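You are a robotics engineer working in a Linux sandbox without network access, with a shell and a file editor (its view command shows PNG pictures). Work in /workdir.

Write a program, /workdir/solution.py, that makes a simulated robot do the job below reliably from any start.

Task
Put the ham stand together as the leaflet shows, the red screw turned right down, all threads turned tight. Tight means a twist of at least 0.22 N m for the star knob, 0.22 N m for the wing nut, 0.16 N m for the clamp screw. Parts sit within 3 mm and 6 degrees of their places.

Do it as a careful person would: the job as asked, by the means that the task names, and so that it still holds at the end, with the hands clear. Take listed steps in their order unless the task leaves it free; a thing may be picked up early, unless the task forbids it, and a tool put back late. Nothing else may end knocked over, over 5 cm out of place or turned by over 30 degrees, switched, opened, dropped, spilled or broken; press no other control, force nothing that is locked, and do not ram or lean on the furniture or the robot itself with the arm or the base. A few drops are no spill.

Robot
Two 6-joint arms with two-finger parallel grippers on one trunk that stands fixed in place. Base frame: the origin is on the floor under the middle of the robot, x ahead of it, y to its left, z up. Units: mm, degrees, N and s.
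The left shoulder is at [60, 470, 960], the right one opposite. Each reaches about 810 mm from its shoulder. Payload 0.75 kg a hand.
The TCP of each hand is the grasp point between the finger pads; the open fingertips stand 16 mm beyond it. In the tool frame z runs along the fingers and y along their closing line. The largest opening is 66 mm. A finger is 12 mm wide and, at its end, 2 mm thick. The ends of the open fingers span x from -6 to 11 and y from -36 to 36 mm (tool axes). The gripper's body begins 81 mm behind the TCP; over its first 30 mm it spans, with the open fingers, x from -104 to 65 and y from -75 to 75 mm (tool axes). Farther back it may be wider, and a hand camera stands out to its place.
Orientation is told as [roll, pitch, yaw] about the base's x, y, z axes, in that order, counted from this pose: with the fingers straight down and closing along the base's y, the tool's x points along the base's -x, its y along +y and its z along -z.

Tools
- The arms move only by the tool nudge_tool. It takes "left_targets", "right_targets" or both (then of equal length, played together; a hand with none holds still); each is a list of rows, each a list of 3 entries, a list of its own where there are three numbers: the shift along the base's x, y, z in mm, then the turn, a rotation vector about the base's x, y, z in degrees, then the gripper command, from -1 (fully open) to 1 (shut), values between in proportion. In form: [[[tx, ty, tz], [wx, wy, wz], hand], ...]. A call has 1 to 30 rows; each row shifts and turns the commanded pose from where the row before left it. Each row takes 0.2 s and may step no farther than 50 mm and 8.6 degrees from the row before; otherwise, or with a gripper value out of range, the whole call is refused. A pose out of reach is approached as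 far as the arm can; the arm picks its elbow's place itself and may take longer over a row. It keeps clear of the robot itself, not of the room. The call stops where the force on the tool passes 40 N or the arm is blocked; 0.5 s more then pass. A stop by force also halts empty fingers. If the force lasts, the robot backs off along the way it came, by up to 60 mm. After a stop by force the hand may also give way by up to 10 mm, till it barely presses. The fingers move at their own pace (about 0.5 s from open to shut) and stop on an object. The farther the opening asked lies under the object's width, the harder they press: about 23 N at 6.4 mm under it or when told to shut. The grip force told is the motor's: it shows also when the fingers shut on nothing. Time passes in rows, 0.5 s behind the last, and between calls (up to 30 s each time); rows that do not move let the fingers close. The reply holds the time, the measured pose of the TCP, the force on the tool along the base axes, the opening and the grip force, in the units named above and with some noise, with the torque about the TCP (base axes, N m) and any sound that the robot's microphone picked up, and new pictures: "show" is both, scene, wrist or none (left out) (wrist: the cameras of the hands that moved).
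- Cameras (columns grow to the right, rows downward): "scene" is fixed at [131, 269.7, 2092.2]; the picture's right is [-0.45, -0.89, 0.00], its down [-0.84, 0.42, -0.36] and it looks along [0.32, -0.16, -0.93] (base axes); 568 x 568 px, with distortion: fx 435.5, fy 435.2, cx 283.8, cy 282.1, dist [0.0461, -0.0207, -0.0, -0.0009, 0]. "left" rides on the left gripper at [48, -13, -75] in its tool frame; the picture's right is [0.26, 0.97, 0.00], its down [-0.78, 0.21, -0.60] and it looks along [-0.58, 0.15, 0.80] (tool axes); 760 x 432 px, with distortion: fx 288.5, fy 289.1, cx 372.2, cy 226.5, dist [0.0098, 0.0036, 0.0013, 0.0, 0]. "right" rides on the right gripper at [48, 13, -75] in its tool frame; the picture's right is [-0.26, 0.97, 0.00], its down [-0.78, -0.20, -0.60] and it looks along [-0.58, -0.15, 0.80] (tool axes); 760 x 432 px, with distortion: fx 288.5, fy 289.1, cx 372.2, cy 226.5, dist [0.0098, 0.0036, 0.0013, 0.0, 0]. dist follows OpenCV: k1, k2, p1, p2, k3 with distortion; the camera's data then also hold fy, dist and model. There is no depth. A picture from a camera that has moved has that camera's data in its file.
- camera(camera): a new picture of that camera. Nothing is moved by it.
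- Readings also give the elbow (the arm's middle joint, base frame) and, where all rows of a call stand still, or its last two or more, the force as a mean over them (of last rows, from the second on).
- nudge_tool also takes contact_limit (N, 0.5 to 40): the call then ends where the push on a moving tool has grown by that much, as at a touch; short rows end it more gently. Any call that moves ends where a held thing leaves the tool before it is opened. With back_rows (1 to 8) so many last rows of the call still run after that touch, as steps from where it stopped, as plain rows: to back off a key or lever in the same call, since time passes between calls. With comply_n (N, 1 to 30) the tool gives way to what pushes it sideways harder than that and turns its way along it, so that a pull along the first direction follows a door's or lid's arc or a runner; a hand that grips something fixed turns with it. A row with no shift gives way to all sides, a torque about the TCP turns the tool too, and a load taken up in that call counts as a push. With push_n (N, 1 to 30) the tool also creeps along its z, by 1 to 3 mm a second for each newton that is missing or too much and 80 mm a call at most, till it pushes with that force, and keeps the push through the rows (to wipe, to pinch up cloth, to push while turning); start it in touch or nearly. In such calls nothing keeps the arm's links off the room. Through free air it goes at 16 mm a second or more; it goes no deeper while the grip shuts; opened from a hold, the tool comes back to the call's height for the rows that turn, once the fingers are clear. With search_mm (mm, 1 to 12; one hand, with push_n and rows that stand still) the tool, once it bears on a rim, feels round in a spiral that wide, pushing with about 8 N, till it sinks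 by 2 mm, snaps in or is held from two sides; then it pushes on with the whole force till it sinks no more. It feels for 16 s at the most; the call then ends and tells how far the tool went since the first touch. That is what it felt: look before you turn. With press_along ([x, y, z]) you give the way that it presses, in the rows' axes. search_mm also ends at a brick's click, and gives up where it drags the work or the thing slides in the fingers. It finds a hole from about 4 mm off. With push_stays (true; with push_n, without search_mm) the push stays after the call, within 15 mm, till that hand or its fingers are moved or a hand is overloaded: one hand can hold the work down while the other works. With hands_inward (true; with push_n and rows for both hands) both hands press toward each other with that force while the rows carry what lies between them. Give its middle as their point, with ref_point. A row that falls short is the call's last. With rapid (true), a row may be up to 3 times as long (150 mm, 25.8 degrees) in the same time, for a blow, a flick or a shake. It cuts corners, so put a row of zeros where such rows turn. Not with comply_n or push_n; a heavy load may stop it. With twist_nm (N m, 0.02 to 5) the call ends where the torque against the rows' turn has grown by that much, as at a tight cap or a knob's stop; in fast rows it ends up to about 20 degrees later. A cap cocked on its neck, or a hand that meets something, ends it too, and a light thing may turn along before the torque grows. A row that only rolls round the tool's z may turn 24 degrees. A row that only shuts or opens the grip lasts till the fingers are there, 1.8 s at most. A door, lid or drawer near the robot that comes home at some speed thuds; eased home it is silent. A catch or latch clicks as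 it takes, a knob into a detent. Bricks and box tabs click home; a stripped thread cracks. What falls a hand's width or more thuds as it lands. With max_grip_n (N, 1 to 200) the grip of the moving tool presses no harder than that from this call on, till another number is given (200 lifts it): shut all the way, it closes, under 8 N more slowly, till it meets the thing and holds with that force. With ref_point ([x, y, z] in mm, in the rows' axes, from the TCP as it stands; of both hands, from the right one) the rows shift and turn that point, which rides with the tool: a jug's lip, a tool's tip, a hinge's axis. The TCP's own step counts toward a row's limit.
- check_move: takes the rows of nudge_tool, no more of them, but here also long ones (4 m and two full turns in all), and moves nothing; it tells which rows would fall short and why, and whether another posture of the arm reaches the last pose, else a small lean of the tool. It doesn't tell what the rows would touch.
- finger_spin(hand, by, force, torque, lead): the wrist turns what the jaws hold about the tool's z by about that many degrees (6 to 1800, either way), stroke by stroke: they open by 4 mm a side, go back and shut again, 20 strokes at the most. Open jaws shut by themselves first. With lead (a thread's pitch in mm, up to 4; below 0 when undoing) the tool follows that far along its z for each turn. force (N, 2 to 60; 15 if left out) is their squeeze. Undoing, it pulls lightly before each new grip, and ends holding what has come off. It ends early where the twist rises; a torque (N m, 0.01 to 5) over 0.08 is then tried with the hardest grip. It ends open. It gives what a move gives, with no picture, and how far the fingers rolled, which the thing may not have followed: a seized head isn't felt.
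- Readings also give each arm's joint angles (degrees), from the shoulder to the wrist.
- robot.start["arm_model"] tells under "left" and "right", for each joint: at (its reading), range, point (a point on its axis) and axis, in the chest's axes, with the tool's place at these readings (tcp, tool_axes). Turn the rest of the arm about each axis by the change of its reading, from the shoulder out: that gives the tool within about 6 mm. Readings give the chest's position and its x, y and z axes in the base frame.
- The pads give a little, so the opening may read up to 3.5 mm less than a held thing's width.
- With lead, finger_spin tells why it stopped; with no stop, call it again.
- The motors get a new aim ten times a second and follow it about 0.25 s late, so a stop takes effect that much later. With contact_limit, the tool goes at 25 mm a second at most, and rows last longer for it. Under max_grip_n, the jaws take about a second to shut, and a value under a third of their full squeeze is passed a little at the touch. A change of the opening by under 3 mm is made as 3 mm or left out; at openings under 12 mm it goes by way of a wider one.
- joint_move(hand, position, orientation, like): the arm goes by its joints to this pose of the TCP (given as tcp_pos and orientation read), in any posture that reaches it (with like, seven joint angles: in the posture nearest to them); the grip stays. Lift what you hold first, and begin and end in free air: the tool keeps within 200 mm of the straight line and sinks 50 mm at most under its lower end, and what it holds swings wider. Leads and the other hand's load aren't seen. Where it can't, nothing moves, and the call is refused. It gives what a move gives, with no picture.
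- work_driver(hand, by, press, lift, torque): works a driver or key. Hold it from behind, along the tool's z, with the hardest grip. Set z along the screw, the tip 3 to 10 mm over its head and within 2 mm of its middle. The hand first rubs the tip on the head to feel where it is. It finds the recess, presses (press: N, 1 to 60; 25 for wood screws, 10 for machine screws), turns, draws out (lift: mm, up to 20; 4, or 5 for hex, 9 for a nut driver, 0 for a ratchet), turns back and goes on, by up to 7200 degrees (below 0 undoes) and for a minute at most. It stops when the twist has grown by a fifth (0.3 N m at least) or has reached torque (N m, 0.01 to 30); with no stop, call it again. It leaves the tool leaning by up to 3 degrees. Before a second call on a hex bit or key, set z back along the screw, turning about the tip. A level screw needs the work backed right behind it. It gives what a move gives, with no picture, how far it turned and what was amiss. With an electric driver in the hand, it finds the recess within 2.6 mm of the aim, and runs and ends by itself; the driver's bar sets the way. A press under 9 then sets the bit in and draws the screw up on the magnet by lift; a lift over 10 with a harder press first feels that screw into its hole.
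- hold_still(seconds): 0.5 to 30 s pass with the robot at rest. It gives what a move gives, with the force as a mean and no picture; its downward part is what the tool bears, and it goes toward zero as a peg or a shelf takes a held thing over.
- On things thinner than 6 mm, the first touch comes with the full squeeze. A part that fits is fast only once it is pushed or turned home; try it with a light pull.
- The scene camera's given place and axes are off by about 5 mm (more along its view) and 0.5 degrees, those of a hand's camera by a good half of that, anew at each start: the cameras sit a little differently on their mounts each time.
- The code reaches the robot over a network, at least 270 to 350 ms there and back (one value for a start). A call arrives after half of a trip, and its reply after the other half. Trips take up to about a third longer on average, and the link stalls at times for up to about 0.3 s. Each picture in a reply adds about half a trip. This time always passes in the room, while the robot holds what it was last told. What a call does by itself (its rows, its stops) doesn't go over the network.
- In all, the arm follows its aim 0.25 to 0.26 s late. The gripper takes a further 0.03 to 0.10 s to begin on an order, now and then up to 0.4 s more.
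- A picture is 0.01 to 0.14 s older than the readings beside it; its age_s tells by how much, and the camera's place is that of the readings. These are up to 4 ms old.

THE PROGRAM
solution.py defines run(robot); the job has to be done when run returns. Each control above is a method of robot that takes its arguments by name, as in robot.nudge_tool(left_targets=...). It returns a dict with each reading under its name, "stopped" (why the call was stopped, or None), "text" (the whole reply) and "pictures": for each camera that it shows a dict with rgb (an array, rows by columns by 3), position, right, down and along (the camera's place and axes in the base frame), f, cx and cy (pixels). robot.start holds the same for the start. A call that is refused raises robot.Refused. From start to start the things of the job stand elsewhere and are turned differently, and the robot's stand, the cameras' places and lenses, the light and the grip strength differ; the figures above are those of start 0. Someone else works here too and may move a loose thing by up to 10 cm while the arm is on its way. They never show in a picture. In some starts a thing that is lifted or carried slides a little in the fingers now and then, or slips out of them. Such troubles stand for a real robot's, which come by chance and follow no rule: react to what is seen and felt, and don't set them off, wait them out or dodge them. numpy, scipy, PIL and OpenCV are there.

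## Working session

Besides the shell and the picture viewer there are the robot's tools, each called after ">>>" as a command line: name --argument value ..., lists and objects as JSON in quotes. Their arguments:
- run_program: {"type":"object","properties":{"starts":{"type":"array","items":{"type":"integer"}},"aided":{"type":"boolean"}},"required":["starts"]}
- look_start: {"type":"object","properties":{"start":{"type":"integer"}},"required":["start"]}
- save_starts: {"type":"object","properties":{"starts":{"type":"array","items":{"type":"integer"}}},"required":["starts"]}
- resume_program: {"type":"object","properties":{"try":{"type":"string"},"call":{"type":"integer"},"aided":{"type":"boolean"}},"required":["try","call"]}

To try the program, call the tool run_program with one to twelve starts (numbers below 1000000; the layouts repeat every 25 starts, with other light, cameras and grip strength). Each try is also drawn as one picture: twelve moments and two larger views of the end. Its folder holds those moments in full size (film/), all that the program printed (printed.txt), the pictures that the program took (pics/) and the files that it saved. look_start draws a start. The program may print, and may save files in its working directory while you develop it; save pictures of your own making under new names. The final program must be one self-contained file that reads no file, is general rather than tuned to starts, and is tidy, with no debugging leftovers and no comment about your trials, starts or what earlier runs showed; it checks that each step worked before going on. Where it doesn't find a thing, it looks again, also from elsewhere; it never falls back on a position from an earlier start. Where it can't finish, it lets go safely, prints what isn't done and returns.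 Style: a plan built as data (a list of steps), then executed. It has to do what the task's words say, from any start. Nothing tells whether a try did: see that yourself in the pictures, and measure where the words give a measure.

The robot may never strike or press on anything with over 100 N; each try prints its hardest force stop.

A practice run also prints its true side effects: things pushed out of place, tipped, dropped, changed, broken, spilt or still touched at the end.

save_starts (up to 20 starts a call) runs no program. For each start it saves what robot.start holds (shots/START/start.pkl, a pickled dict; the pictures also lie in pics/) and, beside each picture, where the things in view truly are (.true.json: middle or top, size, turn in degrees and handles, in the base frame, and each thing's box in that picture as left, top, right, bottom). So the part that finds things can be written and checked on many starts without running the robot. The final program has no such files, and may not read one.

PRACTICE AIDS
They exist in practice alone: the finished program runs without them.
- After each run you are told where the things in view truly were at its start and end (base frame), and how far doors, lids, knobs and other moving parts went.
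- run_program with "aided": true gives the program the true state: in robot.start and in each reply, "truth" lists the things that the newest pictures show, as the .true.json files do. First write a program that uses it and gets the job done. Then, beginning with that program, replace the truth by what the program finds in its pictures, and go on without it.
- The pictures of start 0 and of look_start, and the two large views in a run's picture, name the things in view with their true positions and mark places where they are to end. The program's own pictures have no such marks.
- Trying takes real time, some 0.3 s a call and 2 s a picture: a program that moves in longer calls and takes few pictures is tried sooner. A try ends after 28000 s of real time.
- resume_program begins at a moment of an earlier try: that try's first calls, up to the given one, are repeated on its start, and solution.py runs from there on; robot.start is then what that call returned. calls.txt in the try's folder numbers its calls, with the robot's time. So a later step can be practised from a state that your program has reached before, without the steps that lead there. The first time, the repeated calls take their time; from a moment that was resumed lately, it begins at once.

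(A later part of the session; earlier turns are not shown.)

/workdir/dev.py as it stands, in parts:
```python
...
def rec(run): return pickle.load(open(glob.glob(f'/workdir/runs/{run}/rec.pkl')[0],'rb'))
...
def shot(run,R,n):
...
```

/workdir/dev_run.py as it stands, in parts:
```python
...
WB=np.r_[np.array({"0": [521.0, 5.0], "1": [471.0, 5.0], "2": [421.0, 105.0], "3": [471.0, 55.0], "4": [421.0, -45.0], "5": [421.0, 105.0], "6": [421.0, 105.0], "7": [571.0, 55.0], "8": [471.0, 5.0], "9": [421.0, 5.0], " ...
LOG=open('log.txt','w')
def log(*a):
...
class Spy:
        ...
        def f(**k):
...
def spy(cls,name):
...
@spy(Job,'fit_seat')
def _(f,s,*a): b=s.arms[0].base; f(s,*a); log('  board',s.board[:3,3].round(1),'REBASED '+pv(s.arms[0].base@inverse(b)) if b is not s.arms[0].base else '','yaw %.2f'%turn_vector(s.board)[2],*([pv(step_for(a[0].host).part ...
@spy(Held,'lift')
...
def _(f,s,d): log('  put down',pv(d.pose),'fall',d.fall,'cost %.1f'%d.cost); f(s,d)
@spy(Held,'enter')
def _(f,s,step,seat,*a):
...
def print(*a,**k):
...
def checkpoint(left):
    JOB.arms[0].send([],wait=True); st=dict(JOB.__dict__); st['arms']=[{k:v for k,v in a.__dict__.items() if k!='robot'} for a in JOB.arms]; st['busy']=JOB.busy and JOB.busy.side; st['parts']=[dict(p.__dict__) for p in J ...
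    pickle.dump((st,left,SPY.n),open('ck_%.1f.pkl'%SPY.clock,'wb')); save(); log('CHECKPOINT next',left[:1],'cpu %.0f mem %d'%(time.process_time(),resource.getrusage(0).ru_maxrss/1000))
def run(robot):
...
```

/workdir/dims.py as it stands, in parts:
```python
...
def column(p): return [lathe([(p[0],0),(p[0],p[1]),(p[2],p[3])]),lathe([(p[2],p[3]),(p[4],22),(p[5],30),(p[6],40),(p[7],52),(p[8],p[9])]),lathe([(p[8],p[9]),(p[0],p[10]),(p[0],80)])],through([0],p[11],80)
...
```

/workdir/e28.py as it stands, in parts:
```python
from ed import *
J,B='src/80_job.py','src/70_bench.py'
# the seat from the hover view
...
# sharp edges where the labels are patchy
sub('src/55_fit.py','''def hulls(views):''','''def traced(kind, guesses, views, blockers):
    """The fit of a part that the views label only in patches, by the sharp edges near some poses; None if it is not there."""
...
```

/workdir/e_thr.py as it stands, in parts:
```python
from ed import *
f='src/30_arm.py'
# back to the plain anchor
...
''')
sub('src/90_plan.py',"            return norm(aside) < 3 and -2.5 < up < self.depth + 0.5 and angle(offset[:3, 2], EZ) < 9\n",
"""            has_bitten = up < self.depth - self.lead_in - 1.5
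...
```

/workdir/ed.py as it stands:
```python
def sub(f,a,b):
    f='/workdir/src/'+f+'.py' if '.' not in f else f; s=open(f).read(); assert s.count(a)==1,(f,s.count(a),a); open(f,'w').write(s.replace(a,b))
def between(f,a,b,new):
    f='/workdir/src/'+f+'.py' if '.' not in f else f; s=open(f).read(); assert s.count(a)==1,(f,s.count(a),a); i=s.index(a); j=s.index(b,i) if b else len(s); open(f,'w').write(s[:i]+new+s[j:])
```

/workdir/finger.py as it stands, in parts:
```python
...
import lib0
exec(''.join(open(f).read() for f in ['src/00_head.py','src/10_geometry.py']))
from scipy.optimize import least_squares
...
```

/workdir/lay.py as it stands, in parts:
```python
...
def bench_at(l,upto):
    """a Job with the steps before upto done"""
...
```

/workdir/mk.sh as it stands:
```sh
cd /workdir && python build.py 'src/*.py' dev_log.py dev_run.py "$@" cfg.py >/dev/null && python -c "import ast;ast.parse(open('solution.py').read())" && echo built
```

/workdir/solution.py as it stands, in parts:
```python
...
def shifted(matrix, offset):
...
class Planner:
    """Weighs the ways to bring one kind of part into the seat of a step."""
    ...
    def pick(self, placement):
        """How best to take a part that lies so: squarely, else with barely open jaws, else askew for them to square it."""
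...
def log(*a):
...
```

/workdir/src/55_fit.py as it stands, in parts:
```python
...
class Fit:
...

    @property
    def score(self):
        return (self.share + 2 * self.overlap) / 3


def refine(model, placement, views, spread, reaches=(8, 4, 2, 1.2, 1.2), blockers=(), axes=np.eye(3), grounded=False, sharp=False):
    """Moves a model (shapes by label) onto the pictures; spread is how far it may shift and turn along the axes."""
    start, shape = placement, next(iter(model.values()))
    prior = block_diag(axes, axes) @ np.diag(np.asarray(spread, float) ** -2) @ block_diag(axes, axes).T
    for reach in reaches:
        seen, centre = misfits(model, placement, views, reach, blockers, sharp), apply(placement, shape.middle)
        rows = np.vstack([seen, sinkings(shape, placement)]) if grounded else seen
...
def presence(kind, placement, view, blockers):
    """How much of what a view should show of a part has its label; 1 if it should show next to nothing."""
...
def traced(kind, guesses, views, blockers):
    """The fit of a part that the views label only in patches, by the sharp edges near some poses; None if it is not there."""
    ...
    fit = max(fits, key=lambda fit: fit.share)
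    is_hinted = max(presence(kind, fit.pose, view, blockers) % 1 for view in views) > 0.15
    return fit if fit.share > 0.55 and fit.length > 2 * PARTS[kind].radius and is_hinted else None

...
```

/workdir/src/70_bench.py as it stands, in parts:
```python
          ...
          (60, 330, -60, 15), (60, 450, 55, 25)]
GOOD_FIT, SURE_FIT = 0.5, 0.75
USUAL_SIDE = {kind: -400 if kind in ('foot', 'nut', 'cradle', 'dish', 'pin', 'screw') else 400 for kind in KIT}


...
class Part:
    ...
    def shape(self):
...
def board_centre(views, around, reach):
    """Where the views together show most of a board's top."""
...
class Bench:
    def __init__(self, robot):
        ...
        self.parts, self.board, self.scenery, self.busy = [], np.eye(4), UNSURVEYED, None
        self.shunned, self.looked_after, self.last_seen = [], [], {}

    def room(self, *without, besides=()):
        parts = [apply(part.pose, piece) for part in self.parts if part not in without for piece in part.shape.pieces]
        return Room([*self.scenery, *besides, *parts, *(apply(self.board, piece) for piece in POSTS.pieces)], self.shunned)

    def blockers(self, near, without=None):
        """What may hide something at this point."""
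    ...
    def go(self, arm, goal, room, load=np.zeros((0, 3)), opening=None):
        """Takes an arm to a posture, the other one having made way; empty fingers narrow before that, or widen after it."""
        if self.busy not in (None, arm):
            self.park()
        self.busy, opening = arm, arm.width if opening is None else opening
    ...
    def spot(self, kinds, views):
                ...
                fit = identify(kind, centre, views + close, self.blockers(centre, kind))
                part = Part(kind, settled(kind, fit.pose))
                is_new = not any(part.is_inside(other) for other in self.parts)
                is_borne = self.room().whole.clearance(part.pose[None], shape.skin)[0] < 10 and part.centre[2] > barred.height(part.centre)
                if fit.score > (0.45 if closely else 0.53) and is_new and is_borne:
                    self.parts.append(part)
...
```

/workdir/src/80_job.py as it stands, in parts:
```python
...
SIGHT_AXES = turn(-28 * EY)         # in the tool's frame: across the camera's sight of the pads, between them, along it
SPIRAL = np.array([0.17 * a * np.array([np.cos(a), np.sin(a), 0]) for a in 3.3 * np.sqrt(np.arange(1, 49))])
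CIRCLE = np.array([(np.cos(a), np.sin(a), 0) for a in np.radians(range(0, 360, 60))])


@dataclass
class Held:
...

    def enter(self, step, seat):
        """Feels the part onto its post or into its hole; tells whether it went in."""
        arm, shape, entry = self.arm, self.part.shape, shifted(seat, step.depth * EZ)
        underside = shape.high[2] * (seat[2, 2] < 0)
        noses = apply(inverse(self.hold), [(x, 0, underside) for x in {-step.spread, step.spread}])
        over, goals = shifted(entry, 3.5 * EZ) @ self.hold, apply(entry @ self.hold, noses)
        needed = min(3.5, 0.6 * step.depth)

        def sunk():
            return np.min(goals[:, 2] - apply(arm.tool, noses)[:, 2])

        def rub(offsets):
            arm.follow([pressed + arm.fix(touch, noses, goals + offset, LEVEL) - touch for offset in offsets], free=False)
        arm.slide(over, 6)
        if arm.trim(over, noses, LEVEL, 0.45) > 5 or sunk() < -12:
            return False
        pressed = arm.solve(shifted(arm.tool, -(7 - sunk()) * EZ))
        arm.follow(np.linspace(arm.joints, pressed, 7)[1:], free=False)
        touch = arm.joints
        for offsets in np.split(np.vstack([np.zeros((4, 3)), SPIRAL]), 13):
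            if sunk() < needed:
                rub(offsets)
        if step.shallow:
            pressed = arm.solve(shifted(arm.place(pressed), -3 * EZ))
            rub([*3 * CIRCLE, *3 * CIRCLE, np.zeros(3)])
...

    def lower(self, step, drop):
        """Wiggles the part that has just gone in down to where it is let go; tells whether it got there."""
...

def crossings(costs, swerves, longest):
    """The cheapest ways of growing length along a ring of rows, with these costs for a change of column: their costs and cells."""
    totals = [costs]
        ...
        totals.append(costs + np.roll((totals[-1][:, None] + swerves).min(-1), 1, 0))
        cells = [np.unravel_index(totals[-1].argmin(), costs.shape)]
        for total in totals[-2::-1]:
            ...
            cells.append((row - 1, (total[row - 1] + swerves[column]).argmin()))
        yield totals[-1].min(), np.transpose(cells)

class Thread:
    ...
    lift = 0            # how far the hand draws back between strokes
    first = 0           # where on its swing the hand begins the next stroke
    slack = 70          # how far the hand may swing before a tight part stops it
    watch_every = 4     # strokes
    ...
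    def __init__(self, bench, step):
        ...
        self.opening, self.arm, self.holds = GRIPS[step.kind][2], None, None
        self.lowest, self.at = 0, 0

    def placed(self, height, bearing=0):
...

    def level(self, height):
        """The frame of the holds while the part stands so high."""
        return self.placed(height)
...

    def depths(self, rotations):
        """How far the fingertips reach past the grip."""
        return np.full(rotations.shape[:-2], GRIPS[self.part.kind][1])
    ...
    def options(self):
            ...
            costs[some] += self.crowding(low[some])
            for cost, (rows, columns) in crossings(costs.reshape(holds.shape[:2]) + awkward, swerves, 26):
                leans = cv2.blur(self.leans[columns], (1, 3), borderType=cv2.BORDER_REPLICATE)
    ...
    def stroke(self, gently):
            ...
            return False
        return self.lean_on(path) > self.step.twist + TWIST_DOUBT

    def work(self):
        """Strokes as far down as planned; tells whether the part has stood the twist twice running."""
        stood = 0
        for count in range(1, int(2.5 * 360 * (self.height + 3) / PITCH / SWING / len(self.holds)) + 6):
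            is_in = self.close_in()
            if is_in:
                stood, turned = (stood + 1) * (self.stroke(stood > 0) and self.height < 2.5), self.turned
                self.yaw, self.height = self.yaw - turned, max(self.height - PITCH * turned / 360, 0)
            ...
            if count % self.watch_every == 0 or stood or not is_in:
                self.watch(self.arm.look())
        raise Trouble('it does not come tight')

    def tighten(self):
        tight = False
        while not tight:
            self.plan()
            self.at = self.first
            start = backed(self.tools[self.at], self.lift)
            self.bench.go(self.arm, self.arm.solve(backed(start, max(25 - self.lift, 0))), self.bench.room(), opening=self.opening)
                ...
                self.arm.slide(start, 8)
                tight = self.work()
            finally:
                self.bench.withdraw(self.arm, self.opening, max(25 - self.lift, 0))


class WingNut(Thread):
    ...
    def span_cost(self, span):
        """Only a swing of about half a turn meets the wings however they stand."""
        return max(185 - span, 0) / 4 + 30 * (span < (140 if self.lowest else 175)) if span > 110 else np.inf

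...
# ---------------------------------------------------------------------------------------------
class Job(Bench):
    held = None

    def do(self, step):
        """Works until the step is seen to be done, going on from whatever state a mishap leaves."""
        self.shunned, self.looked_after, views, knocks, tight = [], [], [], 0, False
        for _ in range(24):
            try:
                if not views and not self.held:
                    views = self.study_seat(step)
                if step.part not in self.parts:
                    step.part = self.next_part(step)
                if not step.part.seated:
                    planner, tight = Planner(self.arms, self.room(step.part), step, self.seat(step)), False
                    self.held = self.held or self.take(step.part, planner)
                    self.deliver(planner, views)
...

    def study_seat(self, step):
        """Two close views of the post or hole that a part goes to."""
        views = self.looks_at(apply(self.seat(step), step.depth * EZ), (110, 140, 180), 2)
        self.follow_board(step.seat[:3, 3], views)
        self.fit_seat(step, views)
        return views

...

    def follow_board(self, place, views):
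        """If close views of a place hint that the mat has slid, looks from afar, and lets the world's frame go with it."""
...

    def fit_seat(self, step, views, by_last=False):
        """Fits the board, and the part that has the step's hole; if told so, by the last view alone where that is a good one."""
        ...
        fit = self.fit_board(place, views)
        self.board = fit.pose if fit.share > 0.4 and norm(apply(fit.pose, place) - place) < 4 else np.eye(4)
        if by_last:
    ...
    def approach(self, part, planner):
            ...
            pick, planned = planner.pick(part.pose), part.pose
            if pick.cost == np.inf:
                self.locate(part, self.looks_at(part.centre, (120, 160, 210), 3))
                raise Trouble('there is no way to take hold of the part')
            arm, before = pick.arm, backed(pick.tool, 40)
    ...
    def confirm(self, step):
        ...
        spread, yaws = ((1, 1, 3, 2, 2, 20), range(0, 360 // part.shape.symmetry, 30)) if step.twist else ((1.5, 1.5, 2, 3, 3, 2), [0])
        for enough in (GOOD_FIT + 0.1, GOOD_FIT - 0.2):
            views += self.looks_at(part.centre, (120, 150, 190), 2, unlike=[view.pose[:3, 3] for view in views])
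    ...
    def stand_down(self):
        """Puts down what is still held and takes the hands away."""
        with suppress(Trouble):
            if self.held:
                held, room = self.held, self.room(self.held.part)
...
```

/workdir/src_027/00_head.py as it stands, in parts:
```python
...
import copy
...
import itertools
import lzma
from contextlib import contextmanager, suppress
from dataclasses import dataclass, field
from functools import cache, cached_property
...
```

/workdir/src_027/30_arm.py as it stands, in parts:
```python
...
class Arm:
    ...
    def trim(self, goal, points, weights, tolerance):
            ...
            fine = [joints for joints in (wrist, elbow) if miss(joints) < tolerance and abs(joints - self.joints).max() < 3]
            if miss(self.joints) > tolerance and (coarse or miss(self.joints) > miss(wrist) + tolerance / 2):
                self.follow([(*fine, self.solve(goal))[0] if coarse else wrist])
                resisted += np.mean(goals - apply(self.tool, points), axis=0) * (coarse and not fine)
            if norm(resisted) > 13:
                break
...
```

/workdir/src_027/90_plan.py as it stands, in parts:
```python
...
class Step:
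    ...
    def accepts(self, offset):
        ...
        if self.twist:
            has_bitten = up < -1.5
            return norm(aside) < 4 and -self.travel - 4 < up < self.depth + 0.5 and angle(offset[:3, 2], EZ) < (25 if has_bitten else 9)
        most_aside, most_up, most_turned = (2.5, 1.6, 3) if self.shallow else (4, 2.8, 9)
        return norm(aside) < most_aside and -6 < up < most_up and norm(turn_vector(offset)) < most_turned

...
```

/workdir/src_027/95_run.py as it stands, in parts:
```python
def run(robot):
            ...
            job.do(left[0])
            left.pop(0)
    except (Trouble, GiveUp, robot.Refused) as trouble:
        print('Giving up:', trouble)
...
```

```bash
cd /workdir && cat > e29.py <<'EOF'
from ed import *
J,B,A,P,F='src/80_job.py','src/70_bench.py','src/30_arm.py','src/90_plan.py','src/55_fit.py'
sub(F,'''    is_hinted = max(presence(kind, fit.pose, view, blockers) % 1 for view in views) > 0.15
    return fit if fit.share > 0.55 and''','''    is_hinted = any(0.15 < presence(kind, fit.pose, view, blockers) < 1 for view in views)
    return fit if fit.share > 0.58 and''')
sub(B,'''                part = Part(kind, settled(kind, fit.pose))
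                is_new''','''                sure = fit if fit.score > (0.45 if closely else 0.53) else close and traced(kind, [fit.pose], close, self.blockers(centre, kind))
                part = Part(kind, settled(kind, (sure or fit).pose))
                is_new''')
sub(B,"if fit.score > (0.45 if closely else 0.53) and is_new and is_borne:","if sure and is_new and is_borne:")
# a trim that gets nowhere ends, whichever joints it uses
sub(A,'''            if miss(self.joints) > tolerance and (coarse or miss(self.joints) > miss(wrist) + tolerance / 2):
                self.follow([(*fine, self.solve(goal))[0] if coarse else wrist])
                resisted += np.mean(goals - apply(self.tool, points), axis=0) * (coarse and not fine)
''','''            before = miss(self.joints)
            if before > tolerance and (coarse or before > miss(wrist) + tolerance / 2):
                self.follow([(*fine, self.solve(goal))[0] if coarse else wrist])
                if coarse and not fine or miss(self.joints) > max(3, 0.7 * before):
                    resisted += np.mean(goals - apply(self.tool, points), axis=0)
''')
# a swing made for the way the wings stand
sub(J,'''def crossings(costs, swerves, longest):
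    """The cheapest ways of growing length along a ring of rows, with these costs for a change of column: their costs and cells."""''','''def crossings(costs, starts, swerves, longest):
    """The cheapest ways of growing length down a ring of rows, with costs for the first cell and for changes of column."""''')
sub(J,"cells = [np.unravel_index(totals[-1].argmin(), costs.shape)]","cells = [np.unravel_index((totals[-1] + starts).argmin(), costs.shape)]")
sub(J,"yield totals[-1].min(), np.transpose(cells)","yield (totals[-1] + starts).min(), np.transpose(cells)")
sub(J,"crossings(costs.reshape(holds.shape[:2]) + awkward, swerves, 26)","crossings(costs.reshape(holds.shape[:2]) + awkward, self.is_stuck * self.clashes(holds), swerves, 26)")
sub(J,'''    first = 0           # where on its swing the hand begins the next stroke
''','')
sub(J,"self.lowest, self.at = 0, 0\n","self.lowest, self.at, self.is_stuck = 0, 0, False\n")
sub(J,'''    def depths(self, rotations):
        """How far the fingertips''','''    @property
    def first(self):
        """Where on its swing the hand begins the next stroke."""
        return np.argmin(np.arange(len(self.holds)) + self.clashes(self.holds))

    def clashes(self, holds):
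        """The cost of coming down in these holds on the part as it stands."""
        return 0

    def depths(self, rotations):
        """How far the fingertips''')
between(J,'''    @property
    def first(self):
        """The first hold that lies''','''    def level(self, height):
        return self.placed(0)''','''    def clashes(self, holds):
        leads = (heading(np.moveaxis(holds[..., :3, 1], -1, 0)) - self.yaw) % 180
        return np.maximum(abs(leads - 88) - 50 + 0.45 * angle(holds[..., :3, 2], -EZ), 0) ** 2 / 6

''')
sub(J,'''        """Only a swing of about half a turn meets the wings however they stand."""
''','''        """Only a swing of about half a turn meets the wings however they stand; one that is made for them may be shorter."""
        if self.is_stuck:
            return max(130 - span, 0) if span > 50 else np.inf
''')
sub(J,'''        stood = 0
        for count''','''        stood = stunted = 0
        for count''')
sub(J,'''            is_in = self.close_in()
''','''            is_in = self.close_in()
            stunted = (stunted + 1) * (self.at > max(len(self.holds) - 9, 0))
''')
sub(J,'''                self.watch(self.arm.look())
        raise Trouble('it does not come tight')

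    def tighten(self):
        tight = False
        while not tight:
''','''                self.watch(self.arm.look())
            if not stood and (stunted > 1 or self.is_stuck):
                self.is_stuck = not self.is_stuck
                return False
        raise Trouble('it does not come tight')

    def tighten(self):
        for _ in range(30):
''')
sub(J,'''                tight = self.work()
            finally:
                self.bench.withdraw(self.arm, self.opening, max(25 - self.lift, 0))
''','''                if self.work():
                    return
            finally:
                self.bench.withdraw(self.arm, self.opening, max(25 - self.lift, 0))
        raise Trouble('it does not come tight')
''')
EOF
python e29.py && grep -n "def heading" -A3 src/10_geometry.py && grep -n "def angle" -A4 src/10_geometry.py && cat tthr.py lay.py
```

```text
74:def heading(direction):
75-    return np.degrees(np.arctan2(direction[1], direction[0]))
76-
77-
62:def angle(a, b):
63-    return np.degrees(np.arccos(np.clip(np.sum(unit(a) * unit(b), axis=-1), -1, 1)))
64-
65-
66-def swing(a, b):
from lay import *
for l in (range(25) if sys.argv[1]=='all' else eval('[%s]'%sys.argv[1])):
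    out=[]; t=time.time()
    for k,hs in ((1,[7.5]),(2,[7.5]),(15,[6.5]),(16,[6.5]),(17,[7.5])):
        if len(sys.argv)>2 and str(k) not in sys.argv[2].split(','): continue
        b=bench_at(l,k+1); st=PLAN[k]; st.part.pose=st.seat; T=(WingNut if k<3 else Thread)(b,st)
        try:
            s=''
            while T.height>0:
                T.plan(); tl=angle(T.holds[:,:3,2],-EZ); sl=abs(90-angle(T.holds[:,:3,1],EZ))
                s+=' %s t%.0f-%.0f s%.0f/%.0f/%.0f e%.0f:%d(%.0f)>%d'%(T.arm.side[0],tl.min(),tl.max(),sl[0],sl.max(),sl[-1],T.arm.solve(T.tools)[:,2].min(),SWING*(len(T.holds)-1),T.room().risk(T.arm,T.level(T.lowest)@T.holds,T.opening).max(),T.lowest); T.height=T.lowest*.99
            out.append(s)
        except Trouble as e: out.append('NONE')
    print(l,LAY[l]['W'][:2].astype(int),' |'.join(out),'%.0fs'%(time.time()-t),flush=True)
from dev import *
if not os.path.exists('lay.pkl'):
    out={}
    for run in RUNS:
        D,arms,V=loadal(run); P=pickle.load(open(f'runs/{run}/parts1.pkl','rb')); TL=pickle.load(open(f'runs/{run}/leaf2.pkl','rb')); TL=pose(TL[:3,3]*(1,1,0),turn([0,0,turn_vector(TL)[2]]))
        if run.endswith('38'): P.remove([p for p in P if p['kind']=='yoke'][0])
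        out[int(run[-2:])%25]=dict(W=D['W'],arms=[{k:v for k,v in a.__dict__.items() if k not in('robot','X')} for a in arms.values()],parts=[(p['kind'],p['pose'],p['truth']['tilt']) for p in P],TL=TL)
    pickle.dump(out,open('lay.pkl','wb'))
LAY=pickle.load(open('lay.pkl','rb'))
def bench_at(l,upto):
    """a Job with the steps before upto done"""
    L=LAY[l]; b=Job.__new__(Job); b.arms=[]
    for d in L['arms']: a=Arm.__new__(Arm); a.__dict__.update(d); b.arms.append(a)
    b.parts=[Part(k,T) for k,T,t in L['parts']]; b.board=np.eye(4); b.scenery=[apply(L['TL'],LEAFLET_STAND)]; b.shunned=[]; b.busy=None
    for st in PLAN[:upto]:
        p=next((p for p in b.parts if p.kind==st.kind and not p.seated),None)
        if p is None: p=Part(st.kind,st.seat); b.parts.append(p)
        p.pose,p.seated=st.home,True; st.part=p
    return b
```

```bash
cd /workdir && cat > e30.py <<'EOF'
from ed import *
J,B,A,P,F='src/80_job.py','src/70_bench.py','src/30_arm.py','src/90_plan.py','src/55_fit.py'
sub(P,'''            has_bitten = up < -1.5
            return norm(aside) < 4 and -self.travel - 4 < up < self.depth + 0.5 and angle(offset[:3, 2], EZ) < (25 if has_bitten else 9)
        most_aside, most_up, most_turned = (2.5, 1.6, 3) if self.shallow else (4, 2.8, 9)
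''','''            most_aside, most_tipped = (7, 25) if up < -1.5 else (4, 9)
            return norm(aside) < most_aside and -self.travel - 4 < up < self.depth + 0.5 and angle(offset[:3, 2], EZ) < most_tipped
        most_aside, most_up, most_turned = (2.5, 1.6, 3) if self.shallow else (6, 2.8, 9)
''')
between(J,'''    def follow_board(self''','''    def fit_seat(''','''    def follow_board(self, place, views, in_doubt):
        """If there is doubt, or close views of a place hint that the mat has slid, looks from afar and lets the world's frame go with it."""
        near, far = self.fit_board(place, views), self.fit_board(place, views, spread=6)
        is_off = far.share > near.share + 0.08 or near.share < 0.3 or norm(apply(near.pose, place) - place) > 3.5
        if views and (in_doubt or is_off and near.length > 100):
            wide = self.looks_at(place * (0, 0.7, 0) + DECK * EZ, (240, 300), 3, views[0].arm)
            guesses = [np.eye(4), far.pose, pose(board_centre(wide + views, np.zeros(3), 60))]
            fit = max((self.fit_board(place, wide + views, guess, 9) for guess in guesses), key=lambda fit: fit.share)
            slide = pose(fit.pose[:3, 3] * (1, 1, 0), turn(heading(fit.pose[:3, 0]) * EZ))
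            if fit.share > 0.4 and norm(apply(slide, place) - place) > 3:
                for arm in self.arms:
                    rebase(arm, [view for view in views if view.arm is arm], inverse(slide))

''')
sub(J,'''    def study_seat(self, step):''','''    def study_seat(self, step, in_doubt):''')
sub(J,'''        self.follow_board(step.seat[:3, 3], views)
        self.fit_seat(step, views)
        return views''','''        self.follow_board(step.seat[:3, 3], views, in_doubt)
        self.fit_seat(step, views)
        return views''')
sub(J,'''        for enough in (GOOD_FIT + 0.1, GOOD_FIT - 0.2):''','''        for enough, in_doubt in ((GOOD_FIT + 0.1, False), (GOOD_FIT - 0.2, True)):''')
sub(J,'''            self.follow_board(step.seat[:3, 3], views)
''','''            self.follow_board(step.seat[:3, 3], views, in_doubt)
''')
EOF
python e30.py && cat > tq3.py <<'EOF'
from lay import *
for l,k in ((7,1),(22,1)):
  for yaw in (-33,0,30,70):
    b=bench_at(l,k+1); st=PLAN[k]; st.part.pose=st.seat@spun(EZ,yaw); T=WingNut(b,st); o=[]
    for T.is_stuck in (False,True):
        t=time.time(); T.plan(); o.append('span %d first %d b%.0f..%.0f tilt %.0f risk %.0f %.1fs'%(SWING*(len(T.holds)-1),T.first,heading(T.holds[0,:3,1]),heading(T.holds[-1,:3,1]),angle(T.holds[:,:3,2],-EZ).max(),T.room().risk(T.arm,T.level(T.lowest)@T.holds,T.opening).max(),time.time()-t))
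    print(l,yaw,' | '.join(o),flush=True)
EOF
cat > tq4.py <<'EOF'
from th import *
for run in ('027_start313','027_start321'):
    R=rec(run); S=R['shots']; 
    for s in S[1:]:
        t=s['tag']; n=s['no']
        if s['step'] is None or 'follow' in t or not ('study_seat' in t or 'confirm' in t) or S[n-1]['tag']!=t or (n+1<len(S) and S[n+1]['tag']==t and S[n-2]['tag']!=t): continue
        k=int(s['step']); afar=n+1<len(S) and 'follow' in S[n+1]['tag']
        if not afar and k<7: continue
        b=mk(s); V=[shot(run,R,n-1),shot(run,R,n)]; place=PLAN[k].seat[:3,3]
        near,far=Job.fit_board(b,place,V),Job.fit_board(b,place,V,spread=6)
        print(run[-3:],k,n,'study' if 'study' in t else 'conf ','AFAR' if afar else '    ','L%4d near %.2f far %.2f moved %.1f %.1f'%(near.length,near.share,far.share,norm(apply(near.pose,place)-place),norm(apply(far.pose,place)-place)),flush=True)
EOF
(python tq3.py > ta.log 2>&1 &); python tq4.py > tb.log 2>&1; cat ta.log; cat tb.log | paste - - | cut -c1-140
```

```text
7 -33 span 112 first 12 b180..68 tilt 51 risk 8 1.7s | span 127 first 0 b-158..75 tilt 49 risk inf 1.6s
7 0 span 112 first 8 b180..68 tilt 51 risk 8 1.4s | span 60 first 1 b128..68 tilt 37 risk 5 1.4s
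7 30 span 112 first 4 b180..68 tilt 51 risk 8 1.4s | span 82 first 0 b150..68 tilt 42 risk 5 1.4s
7 70 span 112 first 0 b180..68 tilt 51 risk 8 1.4s | span 120 first 0 b-172..68 tilt 49 risk 7 1.5s
22 -33 span 142 first 0 b-150..68 tilt 41 risk 5 2.0s | span 135 first 0 b-158..68 tilt 41 risk 5 1.9s
22 0 span 142 first 11 b-150..68 tilt 41 risk 5 1.8s | span 135 first 0 b-135..90 tilt 39 risk 5 1.7s
22 30 span 142 first 8 b-150..68 tilt 41 risk 5 1.8s | span 135 first 0 b150..15 tilt 31 risk 7 1.7s
22 70 span 142 first 3 b-150..68 tilt 41 risk 5 1.6s | span 127 first 0 b-165..68 tilt 39 risk 5 1.7s
313 7 293 study      L 122 near 0.64 far 0.64 moved 1.2 1.2	313 7 300 conf       L1363 near 0.61 far 0.61 moved 0.5 0.5
313 8 302 study      L1310 near 0.61 far 0.61 moved 0.5 0.5	313 8 309 conf       L1599 near 0.70 far 0.70 moved 1.4 1.4
313 9 311 study      L 320 near 0.46 far 0.46 moved 1.1 1.1	313 9 318 conf       L 873 near 0.50 far 0.50 moved 1.3 1.3
313 10 320 study      L1409 near 0.64 far 0.64 moved 1.4 1.4	313 10 327 conf       L1245 near 0.56 far 0.63 moved 1.4 1.4
313 11 329 study      L 577 near 0.51 far 0.51 moved 1.8 1.8	313 11 336 conf       L 809 near 0.39 far 0.39 moved 1.6 1.6
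313 12 338 study      L 127 near 0.51 far 0.51 moved 1.7 1.8	313 12 345 conf  AFAR L 316 near 0.34 far 0.40 moved 1.5 1.4
313 13 350 study      L 902 near 0.38 far 0.38 moved 1.2 1.2	313 13 358 conf  AFAR L 951 near 0.31 far 0.31 moved 1.7 1.7
313 14 363 study AFAR L 455 near 0.31 far 0.31 moved 1.0 1.0	313 14 377 conf       L 107 near 0.75 far 0.77 moved 1.9 2.2
313 15 379 study      L  70 near 0.81 far 0.82 moved 1.9 1.9	313 15 386 conf  AFAR L 147 near 0.12 far 0.13 moved 0.8 14.5
313 15 398 conf  AFAR L   0 near 0.00 far 0.00 moved 0.0 0.0	313 16 403 study      L 601 near 0.42 far 0.42 moved 2.9 3.0
313 16 410 conf  AFAR L 132 near 0.08 far 0.06 moved 1.0 38.7	313 16 420 conf  AFAR L 490 near 0.29 far 0.25 moved 3.1 3.8
313 16 425 conf  AFAR L 192 near 0.29 far 0.25 moved 3.0 3.7	313 16 430 study AFAR L 278 near 0.43 far 0.43 moved 3.8 4.7
313 16 437 study AFAR L 580 near 0.25 far 0.25 moved 1.9 2.9	313 16 458 study AFAR L 565 near 0.27 far 0.28 moved 2.3 3.1
313 16 468 conf  AFAR L 651 near 0.25 far 0.25 moved 1.7 2.5	313 16 474 conf  AFAR L 478 near 0.27 far 0.27 moved 2.3 3.8
313 17 479 study      L 196 near 0.53 far 0.53 moved 1.8 2.6	313 17 493 conf  AFAR L 297 near 0.16 far 0.11 moved 3.1 6.4
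313 17 510 conf       L 278 near 0.38 far 0.34 moved 2.7 2.8	313 3 512 study AFAR L1646 near 0.40 far 0.40 moved 3.5 3.5
313 6 527 study AFAR L1447 near 0.38 far 0.38 moved 0.3 0.3	313 6 532 conf  AFAR L1480 near 0.38 far 0.39 moved 2.3 2.4
321 0 37 study AFAR L1140 near 0.66 far 0.66 moved 4.3 4.4	321 2 129 conf  AFAR L1991 near 0.56 far 0.56 moved 3.8 3.9
321 3 134 study AFAR L1787 near 0.58 far 0.59 moved 5.3 5.4	321 3 159 conf  AFAR L 865 near 0.69 far 0.69 moved 4.0 4.1
321 5 173 study AFAR L 549 near 0.75 far 0.76 moved 4.7 4.8	321 6 200 study AFAR L1553 near 0.53 far 0.53 moved 4.1 4.3
321 6 214 conf  AFAR L 831 near 0.46 far 0.49 moved 3.6 5.9	321 7 219 study AFAR L 115 near 0.52 far 0.53 moved 4.6 4.8
321 7 230 conf       L1335 near 0.59 far 0.59 moved 0.1 0.1	321 8 232 study      L1292 near 0.54 far 0.54 moved 0.3 0.3
321 8 240 conf       L1031 near 0.53 far 0.53 moved 0.5 0.5	321 9 242 study      L 485 near 0.55 far 0.56 moved 0.4 0.4
321 9 249 conf       L1145 near 0.49 far 0.49 moved 0.5 0.5	321 10 251 study      L1316 near 0.64 far 0.64 moved 0.5 0.5
321 10 258 conf       L1316 near 0.63 far 0.63 moved 0.2 0.2	321 11 260 study      L 240 near 0.67 far 0.67 moved 0.2 0.2
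321 11 266 study      L 545 near 0.56 far 0.56 moved 0.6 0.7	321 11 275 conf       L1503 near 0.46 far 0.46 moved 0.4 0.4
321 12 277 study      L 161 near 0.62 far 0.62 moved 0.1 0.1	321 12 284 conf  AFAR L 630 near 0.35 far 0.35 moved 0.2 0.2
321 13 289 study      L 245 near 0.45 far 0.45 moved 0.3 0.3	321 13 296 conf  AFAR L1455 near 0.40 far 0.40 moved 0.7 0.8
321 14 301 study      L 557 near 0.41 far 0.41 moved 0.6 0.6	321 14 308 conf  AFAR L 137 near 0.38 far 0.38 moved 0.5 0.4
321 15 313 study      L  70 near 0.74 far 0.74 moved 1.9 1.9	321 15 320 conf  AFAR L 137 near 0.00 far 0.15 moved 0.8 2.7
321 15 331 conf       L 202 near 0.51 far 0.52 moved 3.0 5.3	321 16 333 study      L 699 near 0.50 far 0.50 moved 1.0 1.1
321 16 340 conf  AFAR L 471 near 0.34 far 0.20 moved 1.9 45.4	321 16 345 study      L 708 near 0.45 far 0.45 moved 1.0 1.1
321 16 354 conf       L 357 near 0.40 far 0.17 moved 1.3 30.5	321 16 360 conf       L 643 near 0.44 far 0.44 moved 1.6 1.7
321 17 362 study      L 593 near 0.47 far 0.47 moved 1.9 2.0	321 17 373 conf  AFAR L  57 near 0.34 far 0.26 moved 1.7 2.4
321 17 387 conf  AFAR L 228 near 0.16 far 0.16 moved 2.5 24.3	321 4 396 study AFAR L 757 near 0.34 far 0.34 moved 1.5 1.6
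321 4 401 conf  AFAR L 806 near 0.40 far 0.32 moved 1.5 5.3	321 5 406 study AFAR L1063 near 0.42 far 0.42 moved 4.5 4.6
321 5 411 conf  AFAR L 694 near 0.35 far 0.29 moved 4.0 4.7	321 6 416 study AFAR L1903 near 0.26 far 0.26 moved 4.0 4.4
321 6 421 conf  AFAR L1359 near 0.36 far 0.37 moved 3.1 3.4	
```

```bash
cd /workdir && cat > tq5.py <<'EOF'
from dev import *
import re
ends=np.vstack([np.zeros((4,3)),SPIRAL])[3::4]
for run in ('027_start319','027_start321'):
    R=rec(run); log={n:(name,k,r) for n,name,k,r in R['log']}; step=None
    for l in open(f'runs/{run}/log.txt'):
        m=re.search(r'STEP (\d+)',l)
        if m: step=m[1]
        m=re.search(r'^\[(\d+) .*enter False calls (\d+)',l)
        if not m: continue
        n=int(m[1]); calls=[log[i] for i in range(n-12,n+1)]
        h='right' if 'right_targets' in calls[0][1] else 'left'
        if any(len(c[1][h+'_targets'])!=4 for c in calls): continue
        P=np.array([c[2][h+'_tcp_pos'] for c in calls]); C=np.cumsum([np.sum([x[0] for x in c[1][h+'_targets']],0) for c in calls],0)
        rad=unit((P[0]-SHOULDERS[h])*(1,1,0)); side=np.cross(EZ,rad); D=P-P.mean(0); E=ends-ends.mean(0); Cc=C-C.mean(0)
        g=lambda a,X:(D@a)@(X@a)/((X@a)@(X@a))
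        print(run[-3:],step,n,'gain vs wanted rad %.2f side %.2f | vs commanded %.2f %.2f | span %.1f %.1f dz %.1f Fz %.0f'%(g(rad,E),g(side,E),g(rad,Cc),g(side,Cc),np.ptp(P@rad),np.ptp(P@side),np.ptp(P[:,2]),np.mean([c[2][h+'_ft_force'][2] for c in calls])))
print(np.ptp(ends,axis=0))
EOF
python tq5.py; df -h /workdir | tail -1; free -m | head -2; du -sh runs/027_start313 runs/027_start313/pics
```

```text
319 1 225 gain vs wanted rad 0.13 side -0.03 | vs commanded 0.13 0.01 | span 0.9 0.6 dz 0.8 Fz 8
319 1 250 gain vs wanted rad 0.05 side -0.01 | vs commanded 0.06 -0.00 | span 0.7 0.5 dz 0.8 Fz 5
319 1 297 gain vs wanted rad 0.01 side -0.03 | vs commanded 0.02 -0.01 | span 0.6 0.3 dz 0.5 Fz 7
319 3 827 gain vs wanted rad 0.62 side -0.16 | vs commanded 0.53 0.03 | span 5.1 3.1 dz 0.5 Fz 6
319 3 848 gain vs wanted rad 0.47 side -0.21 | vs commanded 0.45 0.01 | span 5.0 1.9 dz 0.9 Fz 5
319 5 1026 gain vs wanted rad 0.38 side 0.05 | vs commanded 0.40 0.12 | span 3.1 3.1 dz 0.6 Fz 4
319 5 1079 gain vs wanted rad 0.42 side -0.10 | vs commanded 0.37 -0.01 | span 4.6 1.5 dz 0.8 Fz 7
319 5 1138 gain vs wanted rad 0.33 side -0.01 | vs commanded 0.35 0.11 | span 3.4 2.2 dz 1.2 Fz 6
319 5 1161 gain vs wanted rad 0.27 side -0.07 | vs commanded 0.31 0.09 | span 2.0 2.6 dz 1.0 Fz 5
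319 5 1188 gain vs wanted rad 0.32 side -0.06 | vs commanded 0.40 0.11 | span 2.7 1.9 dz 0.8 Fz 5
319 5 1238 gain vs wanted rad 0.39 side 0.06 | vs commanded 0.51 0.13 | span 2.9 2.2 dz 0.6 Fz 6
319 5 1264 gain vs wanted rad 0.45 side -0.11 | vs commanded 0.59 0.22 | span 3.3 2.4 dz 0.6 Fz 5
319 5 1291 gain vs wanted rad 0.54 side -0.05 | vs commanded 0.70 0.20 | span 3.4 3.1 dz 0.9 Fz 6
319 5 1338 gain vs wanted rad 0.39 side 0.00 | vs commanded 0.58 0.15 | span 2.8 3.1 dz 1.0 Fz 7
319 5 1358 gain vs wanted rad 0.28 side -0.00 | vs commanded 0.37 0.09 | span 2.6 2.1 dz 0.8 Fz 8
319 5 1380 gain vs wanted rad 0.23 side -0.12 | vs commanded 0.33 0.17 | span 2.2 2.8 dz 0.8 Fz 6
319 5 1426 gain vs wanted rad 0.47 side -0.12 | vs commanded 0.49 0.02 | span 3.7 1.4 dz 0.9 Fz 8
319 5 1453 gain vs wanted rad 0.36 side -0.07 | vs commanded 0.37 0.00 | span 2.5 1.4 dz 0.7 Fz 6
319 5 1475 gain vs wanted rad 0.27 side -0.10 | vs commanded 0.28 -0.03 | span 2.5 0.9 dz 0.6 Fz 6
319 5 1596 gain vs wanted rad 0.40 side -0.13 | vs commanded 0.52 0.16 | span 2.7 3.4 dz 0.5 Fz 6
319 5 1617 gain vs wanted rad 0.36 side -0.11 | vs commanded 0.44 0.10 | span 2.3 2.4 dz 0.7 Fz 6
319 5 1644 gain vs wanted rad 0.40 side -0.21 | vs commanded 0.46 0.12 | span 2.8 3.6 dz 0.5 Fz 7
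319 5 1736 gain vs wanted rad 0.31 side -0.10 | vs commanded 0.34 0.03 | span 3.2 1.7 dz 0.7 Fz 7
319 5 1763 gain vs wanted rad 0.48 side -0.20 | vs commanded 0.49 -0.05 | span 4.2 4.0 dz 0.8 Fz 5
321 0 129 gain vs wanted rad 0.17 side 0.01 | vs commanded 0.16 0.11 | span 2.5 2.4 dz 0.6 Fz 11
321 0 150 gain vs wanted rad 0.22 side 0.21 | vs commanded 0.20 0.10 | span 3.3 3.4 dz 6.0 Fz 6
321 0 177 gain vs wanted rad 0.13 side -0.07 | vs commanded 0.16 0.07 | span 2.4 0.9 dz 0.4 Fz 10
321 3 771 gain vs wanted rad 0.33 side -0.12 | vs commanded 0.35 -0.18 | span 3.5 3.5 dz 0.4 Fz 7
321 3 798 gain vs wanted rad 0.31 side -0.21 | vs commanded 0.34 -0.10 | span 2.4 1.9 dz 0.4 Fz 7
321 3 820 gain vs wanted rad 0.33 side -0.19 | vs commanded 0.35 -0.05 | span 3.5 1.6 dz 0.6 Fz 9
321 3 867 gain vs wanted rad 0.39 side -0.10 | vs commanded 0.35 -0.06 | span 3.8 1.8 dz 0.4 Fz 6
321 3 889 gain vs wanted rad 0.49 side -0.13 | vs commanded 0.48 -0.03 | span 4.1 1.2 dz 0.6 Fz 8
321 5 1037 gain vs wanted rad 0.52 side -0.55 | vs commanded 0.63 0.05 | span 4.0 4.9 dz 1.2 Fz 8
321 5 1064 gain vs wanted rad 0.52 side -0.11 | vs commanded 0.43 -0.08 | span 4.5 5.7 dz 0.6 Fz 5
321 5 1143 gain vs wanted rad 0.45 side -0.11 | vs commanded 0.51 0.02 | span 4.8 2.6 dz 0.4 Fz 4
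321 6 1214 gain vs wanted rad 0.40 side 0.01 | vs commanded 0.52 0.12 | span 2.8 2.3 dz 0.6 Fz 6
321 6 1241 gain vs wanted rad 0.62 side 0.06 | vs commanded 0.77 0.16 | span 4.7 2.3 dz 1.0 Fz 6
[6.82 6.17 0.  ]
/dev/vda        252G   15G   67G  18% /
               total        used        free      shared  buff/cache   available
Mem:            3984         466        3276          13         537        3518
300M	runs/027_start313
```

```bash
cd /workdir && cat > tq6.py <<'EOF'
from dev import *
import re,collections
H=collections.defaultdict(list)
for d in sorted(glob.glob('runs/02[3-7]_start*')):
    run=d[5:]
    if not os.path.exists(d+'/rec.pkl') or not os.path.exists(d+'/log.txt'): continue
    R=rec(run); log={n:(name,k,r) for n,name,k,r in R['log']}; step=None
    for l in open(f'runs/{run}/log.txt'):
        m=re.search(r'STEP (\d+)',l)
        if m: step=int(m[1])
        m=re.search(r'^\[(\d+) .*enter (\w+) calls (\d+)',l)
        if not m: continue
        n=int(m[1]); c=0
        rows=lambda i:len(log[i][1].get('right_targets',log[i][1].get('left_targets',[])))
        if PLAN[step].shallow: n-=1
        while rows(n-c)==4 and c<13: c+=1
        H[PLAN[step].kind].append(str(c) if m[2]=='True' else '-')
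for k,v in H.items(): print(k,' '.join(v))
EOF
python tq6.py
```

```text
foot 0 0 0 1 5 1 0 0 0 1 1 0 0 1 1 0 2 0 3 0 - - - 0
nut 0 0 1 0 2 0 0 0 0 0 0 0 0 0 1 0 0 0 0 0 0 1 1 0 2 0 10 0 0 0 0 0 3 2 0 - - - 0 0 0 1 0
cradle 6 0 1 0 0 0 1 2 4 - - 1 6 - 1 1 - - 6 - - - - - 3
dish 2 1 1 7 2 0 1 3 0 1 4 0 2 1 0 4
pin 0 - - 2 1 - 2 0 - - 0 0 0 2 0 1 - 1 0 - - - 0 - - 8 0 0 4 - - - 11 6 2 0 0 - 1 1 0 0 - 7 - - - - - - - - - - - - - - - - - - 0 1 - - 1 - 2 - - 3
ring 0 0 1 0 0 1 0 0 0 1 3 1 - - 2 0 0 0 2 0 0 0 0
column 2 2 0 0 1 0 0 2 0 0 1 0 1 0 0 0 0 1
yoke 0 0 0 0 0 0 0 0
sleeve 0 1 0 1 0 1 5 1 2 0 0 0 0 4 0 0
bar 1 0 0 1 2 0 0 1
knob 0 0 1 4 1 0 0 1 3 0 2 0 8 0 0 0 3 0
screw 2 1 0 0 6 0 1 6
```

```bash
cd /workdir && cat > e31.py <<'EOF'
from ed import *
J,B,A,P,F='src/80_job.py','src/70_bench.py','src/30_arm.py','src/90_plan.py','src/55_fit.py'
sub(J,'''SPIRAL = np.array([0.17 * a * np.array([np.cos(a), np.sin(a), 0]) for a in 3.3 * np.sqrt(np.arange(1, 49))])
''','')
sub(J,'''range(0, 360, 60))])
''','''range(0, 360, 60))])
SPIRAL = np.array([(0.6 + 0.2 * k) * CIRCLE[k % 6] for k in range(20)])
''')
sub(J,'''    def enter(self, step, seat):
        """Feels the part onto its post or into its hole; tells whether it went in."""
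''','''    def feel(self, step, seat):
        """Presses the part on its post or its hole and rubs it about; tells whether it went in."""
''')
sub(J,'''sunk() < -12:
            return False
''','''sunk() < -12:
            raise Stopped('the hand is held up')
''')
sub(J,"SPIRAL]), 13):","SPIRAL]), 6):")
sub(J,'''        if step.shallow:
            pressed''','''        if step.shallow and sunk() > 0:
            pressed''')
sub(J,'''    def lower(self, step, drop):''','''    def enter(self, step, seat):
        """Feels for the way in, also to either side: a soft arm hardly slides what it presses on."""
        arm, misses = self.arm, len(self.misses)
        aside = (1.8 + 0.7 * misses) * turn((90 + 90 * misses) * EZ) @ unit((seat - arm.base)[:3, 3] * (1, 1, 0))
        for side in (0, 1, -1):
            if self.feel(step, shifted(seat, side * aside)):
                return True
            arm.relax()
            arm.slide(shifted(arm.tool, 9 * EZ), 5)
        return False

    def lower(self, step, drop):''')
sub(J,'''near.share < 0.3 or norm(apply(near.pose, place) - place) > 3.5
        if views and (in_doubt or is_off and near.length > 100):''','''near.share < 0.25 or norm(apply(near.pose, place) - place) > 5
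        if views and (in_doubt or is_off and near.length > 200):''')
sub(J,"norm(apply(slide, place) - place) > 3:","norm(apply(slide, place) - place) > 4:")
sub(J,"norm(apply(fit.pose, place) - place) < 4 else np.eye(4)","norm(apply(fit.pose, place) - place) < 5.5 else np.eye(4)")
sub(J,'''        self.shunned, self.looked_after, views, knocks, tight = [], [], [], 0, False
        for _ in range(24):
            try:
                if not views and not self.held:
                    views = self.study_seat(step)
''','''        self.shunned, self.looked_after, self.is_cramped = [], [], False
        views, knocks, tight = [], 0, False
        for _ in range(24):
            try:
                if not (views or self.held or step.part in self.parts and step.part.seated):
                    views = self.study_seat(step, in_doubt=knocks > 0)
''')
sub(J,'''                    planner, tight = Planner(self.arms, self.room(step.part), step, self.seat(step)), False
''','''                    room = self.room(step.part).lenient() if self.is_cramped else self.room(step.part)
                    planner, tight = Planner(self.arms, room, step, self.seat(step)), False
''')
sub(J,'''class Job(Bench):
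    held = None
''','''class Job(Bench):
    held = None
    is_cramped = False      # whether the hand may brush things to get at the part
''')
sub(J,'''            if pick.cost == np.inf:
                self.locate(''','''            if pick.cost == np.inf:
                self.is_cramped = True
                self.locate(''')
sub(J,'''        return self.lean_on(path) > self.step.twist + TWIST_DOUBT
''','''        self.hardest = self.lean_on(path)
        return self.hardest > self.step.twist + TWIST_DOUBT
''')
sub(J,"self.lowest, self.at, self.is_stuck = 0, 0, False\n","self.lowest, self.at, self.hardest, self.is_stuck = 0, 0, 0, False\n")
sub(J,'''                if self.work():
                    return
''','''                if self.work():
                    return print(f'{self.step.name}: it stands a twist of {self.hardest:.2f} N m')
''')
sub(J,'''            is_in = self.close_in()
''','''            self.bench.mind_the_time()
            is_in = self.close_in()
''')
sub(J,'''takes the hands away."""
''','''takes the hands away."""
        self.deadline = np.inf
''')
sub(B,'''        self.shunned, self.looked_after, self.last_seen = [], [], {}
''','''        self.shunned, self.looked_after, self.last_seen = [], [], {}
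        self.deadline = time.monotonic() + TIME_LIMIT

    def mind_the_time(self):
        if time.monotonic() > self.deadline:
            raise GiveUp('the time is up')
''')
sub(B,'''        if self.busy not in (None, arm):
''','''        self.mind_the_time()
        if self.busy not in (None, arm):
''')
sub(B,"GOOD_FIT, SURE_FIT = 0.5, 0.75\n","GOOD_FIT, SURE_FIT = 0.5, 0.75\nTIME_LIMIT = 27000      # s of real time, after which the hands are taken away\n")
sub('src/00_head.py',"import lzma\n","import lzma\nimport time\n")
sub('src/95_run.py','''            left.pop(0)
''','''            print(f'{left.pop(0).name}: in place')
''')
sub('dev_run.py',"def _(f,s,*a): b=s.arms[0].base; f(s,*a);","def _(f,s,*a,**k): b=s.arms[0].base; f(s,*a,**k);")
sub('dev_run.py',"@spy(Held,'enter')","@spy(Held,'feel')")
sub('dev_run.py',"'cpu %.0f mem %d'%(time.process_time(),","'wall %.0f cpu %.0f mem %d'%(time.monotonic()-T0,time.process_time(),")
sub('dev_run.py',"LOG=open(","T0=time.monotonic(); LOG=open(")
EOF
python e31.py && cat cfg.py && cat > cfg.py <<'EOF'
GO_ON=False; CAP=1500; TIME_LIMIT=660
def STEPS(s): return [5,6,0] if s!=321 else [0,5,6]
EOF
sh mk.sh && python -m pyflakes solution.py 2>/dev/null | head -5
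```

```text
GO_ON=False; CAP=1500
def STEPS(s): return list(range(18))+[3.5,4.5,5.5,6.5]
built
```

```bash
cd /workdir && python - <<'EOF'
from ed import *
sub('src/80_job.py',"if step.shallow and sunk() > 0:","if step.shallow:")
sub('cfg.py',"TIME_LIMIT=660","TIME_LIMIT=840")
EOF
sh mk.sh
```

```text
built
```

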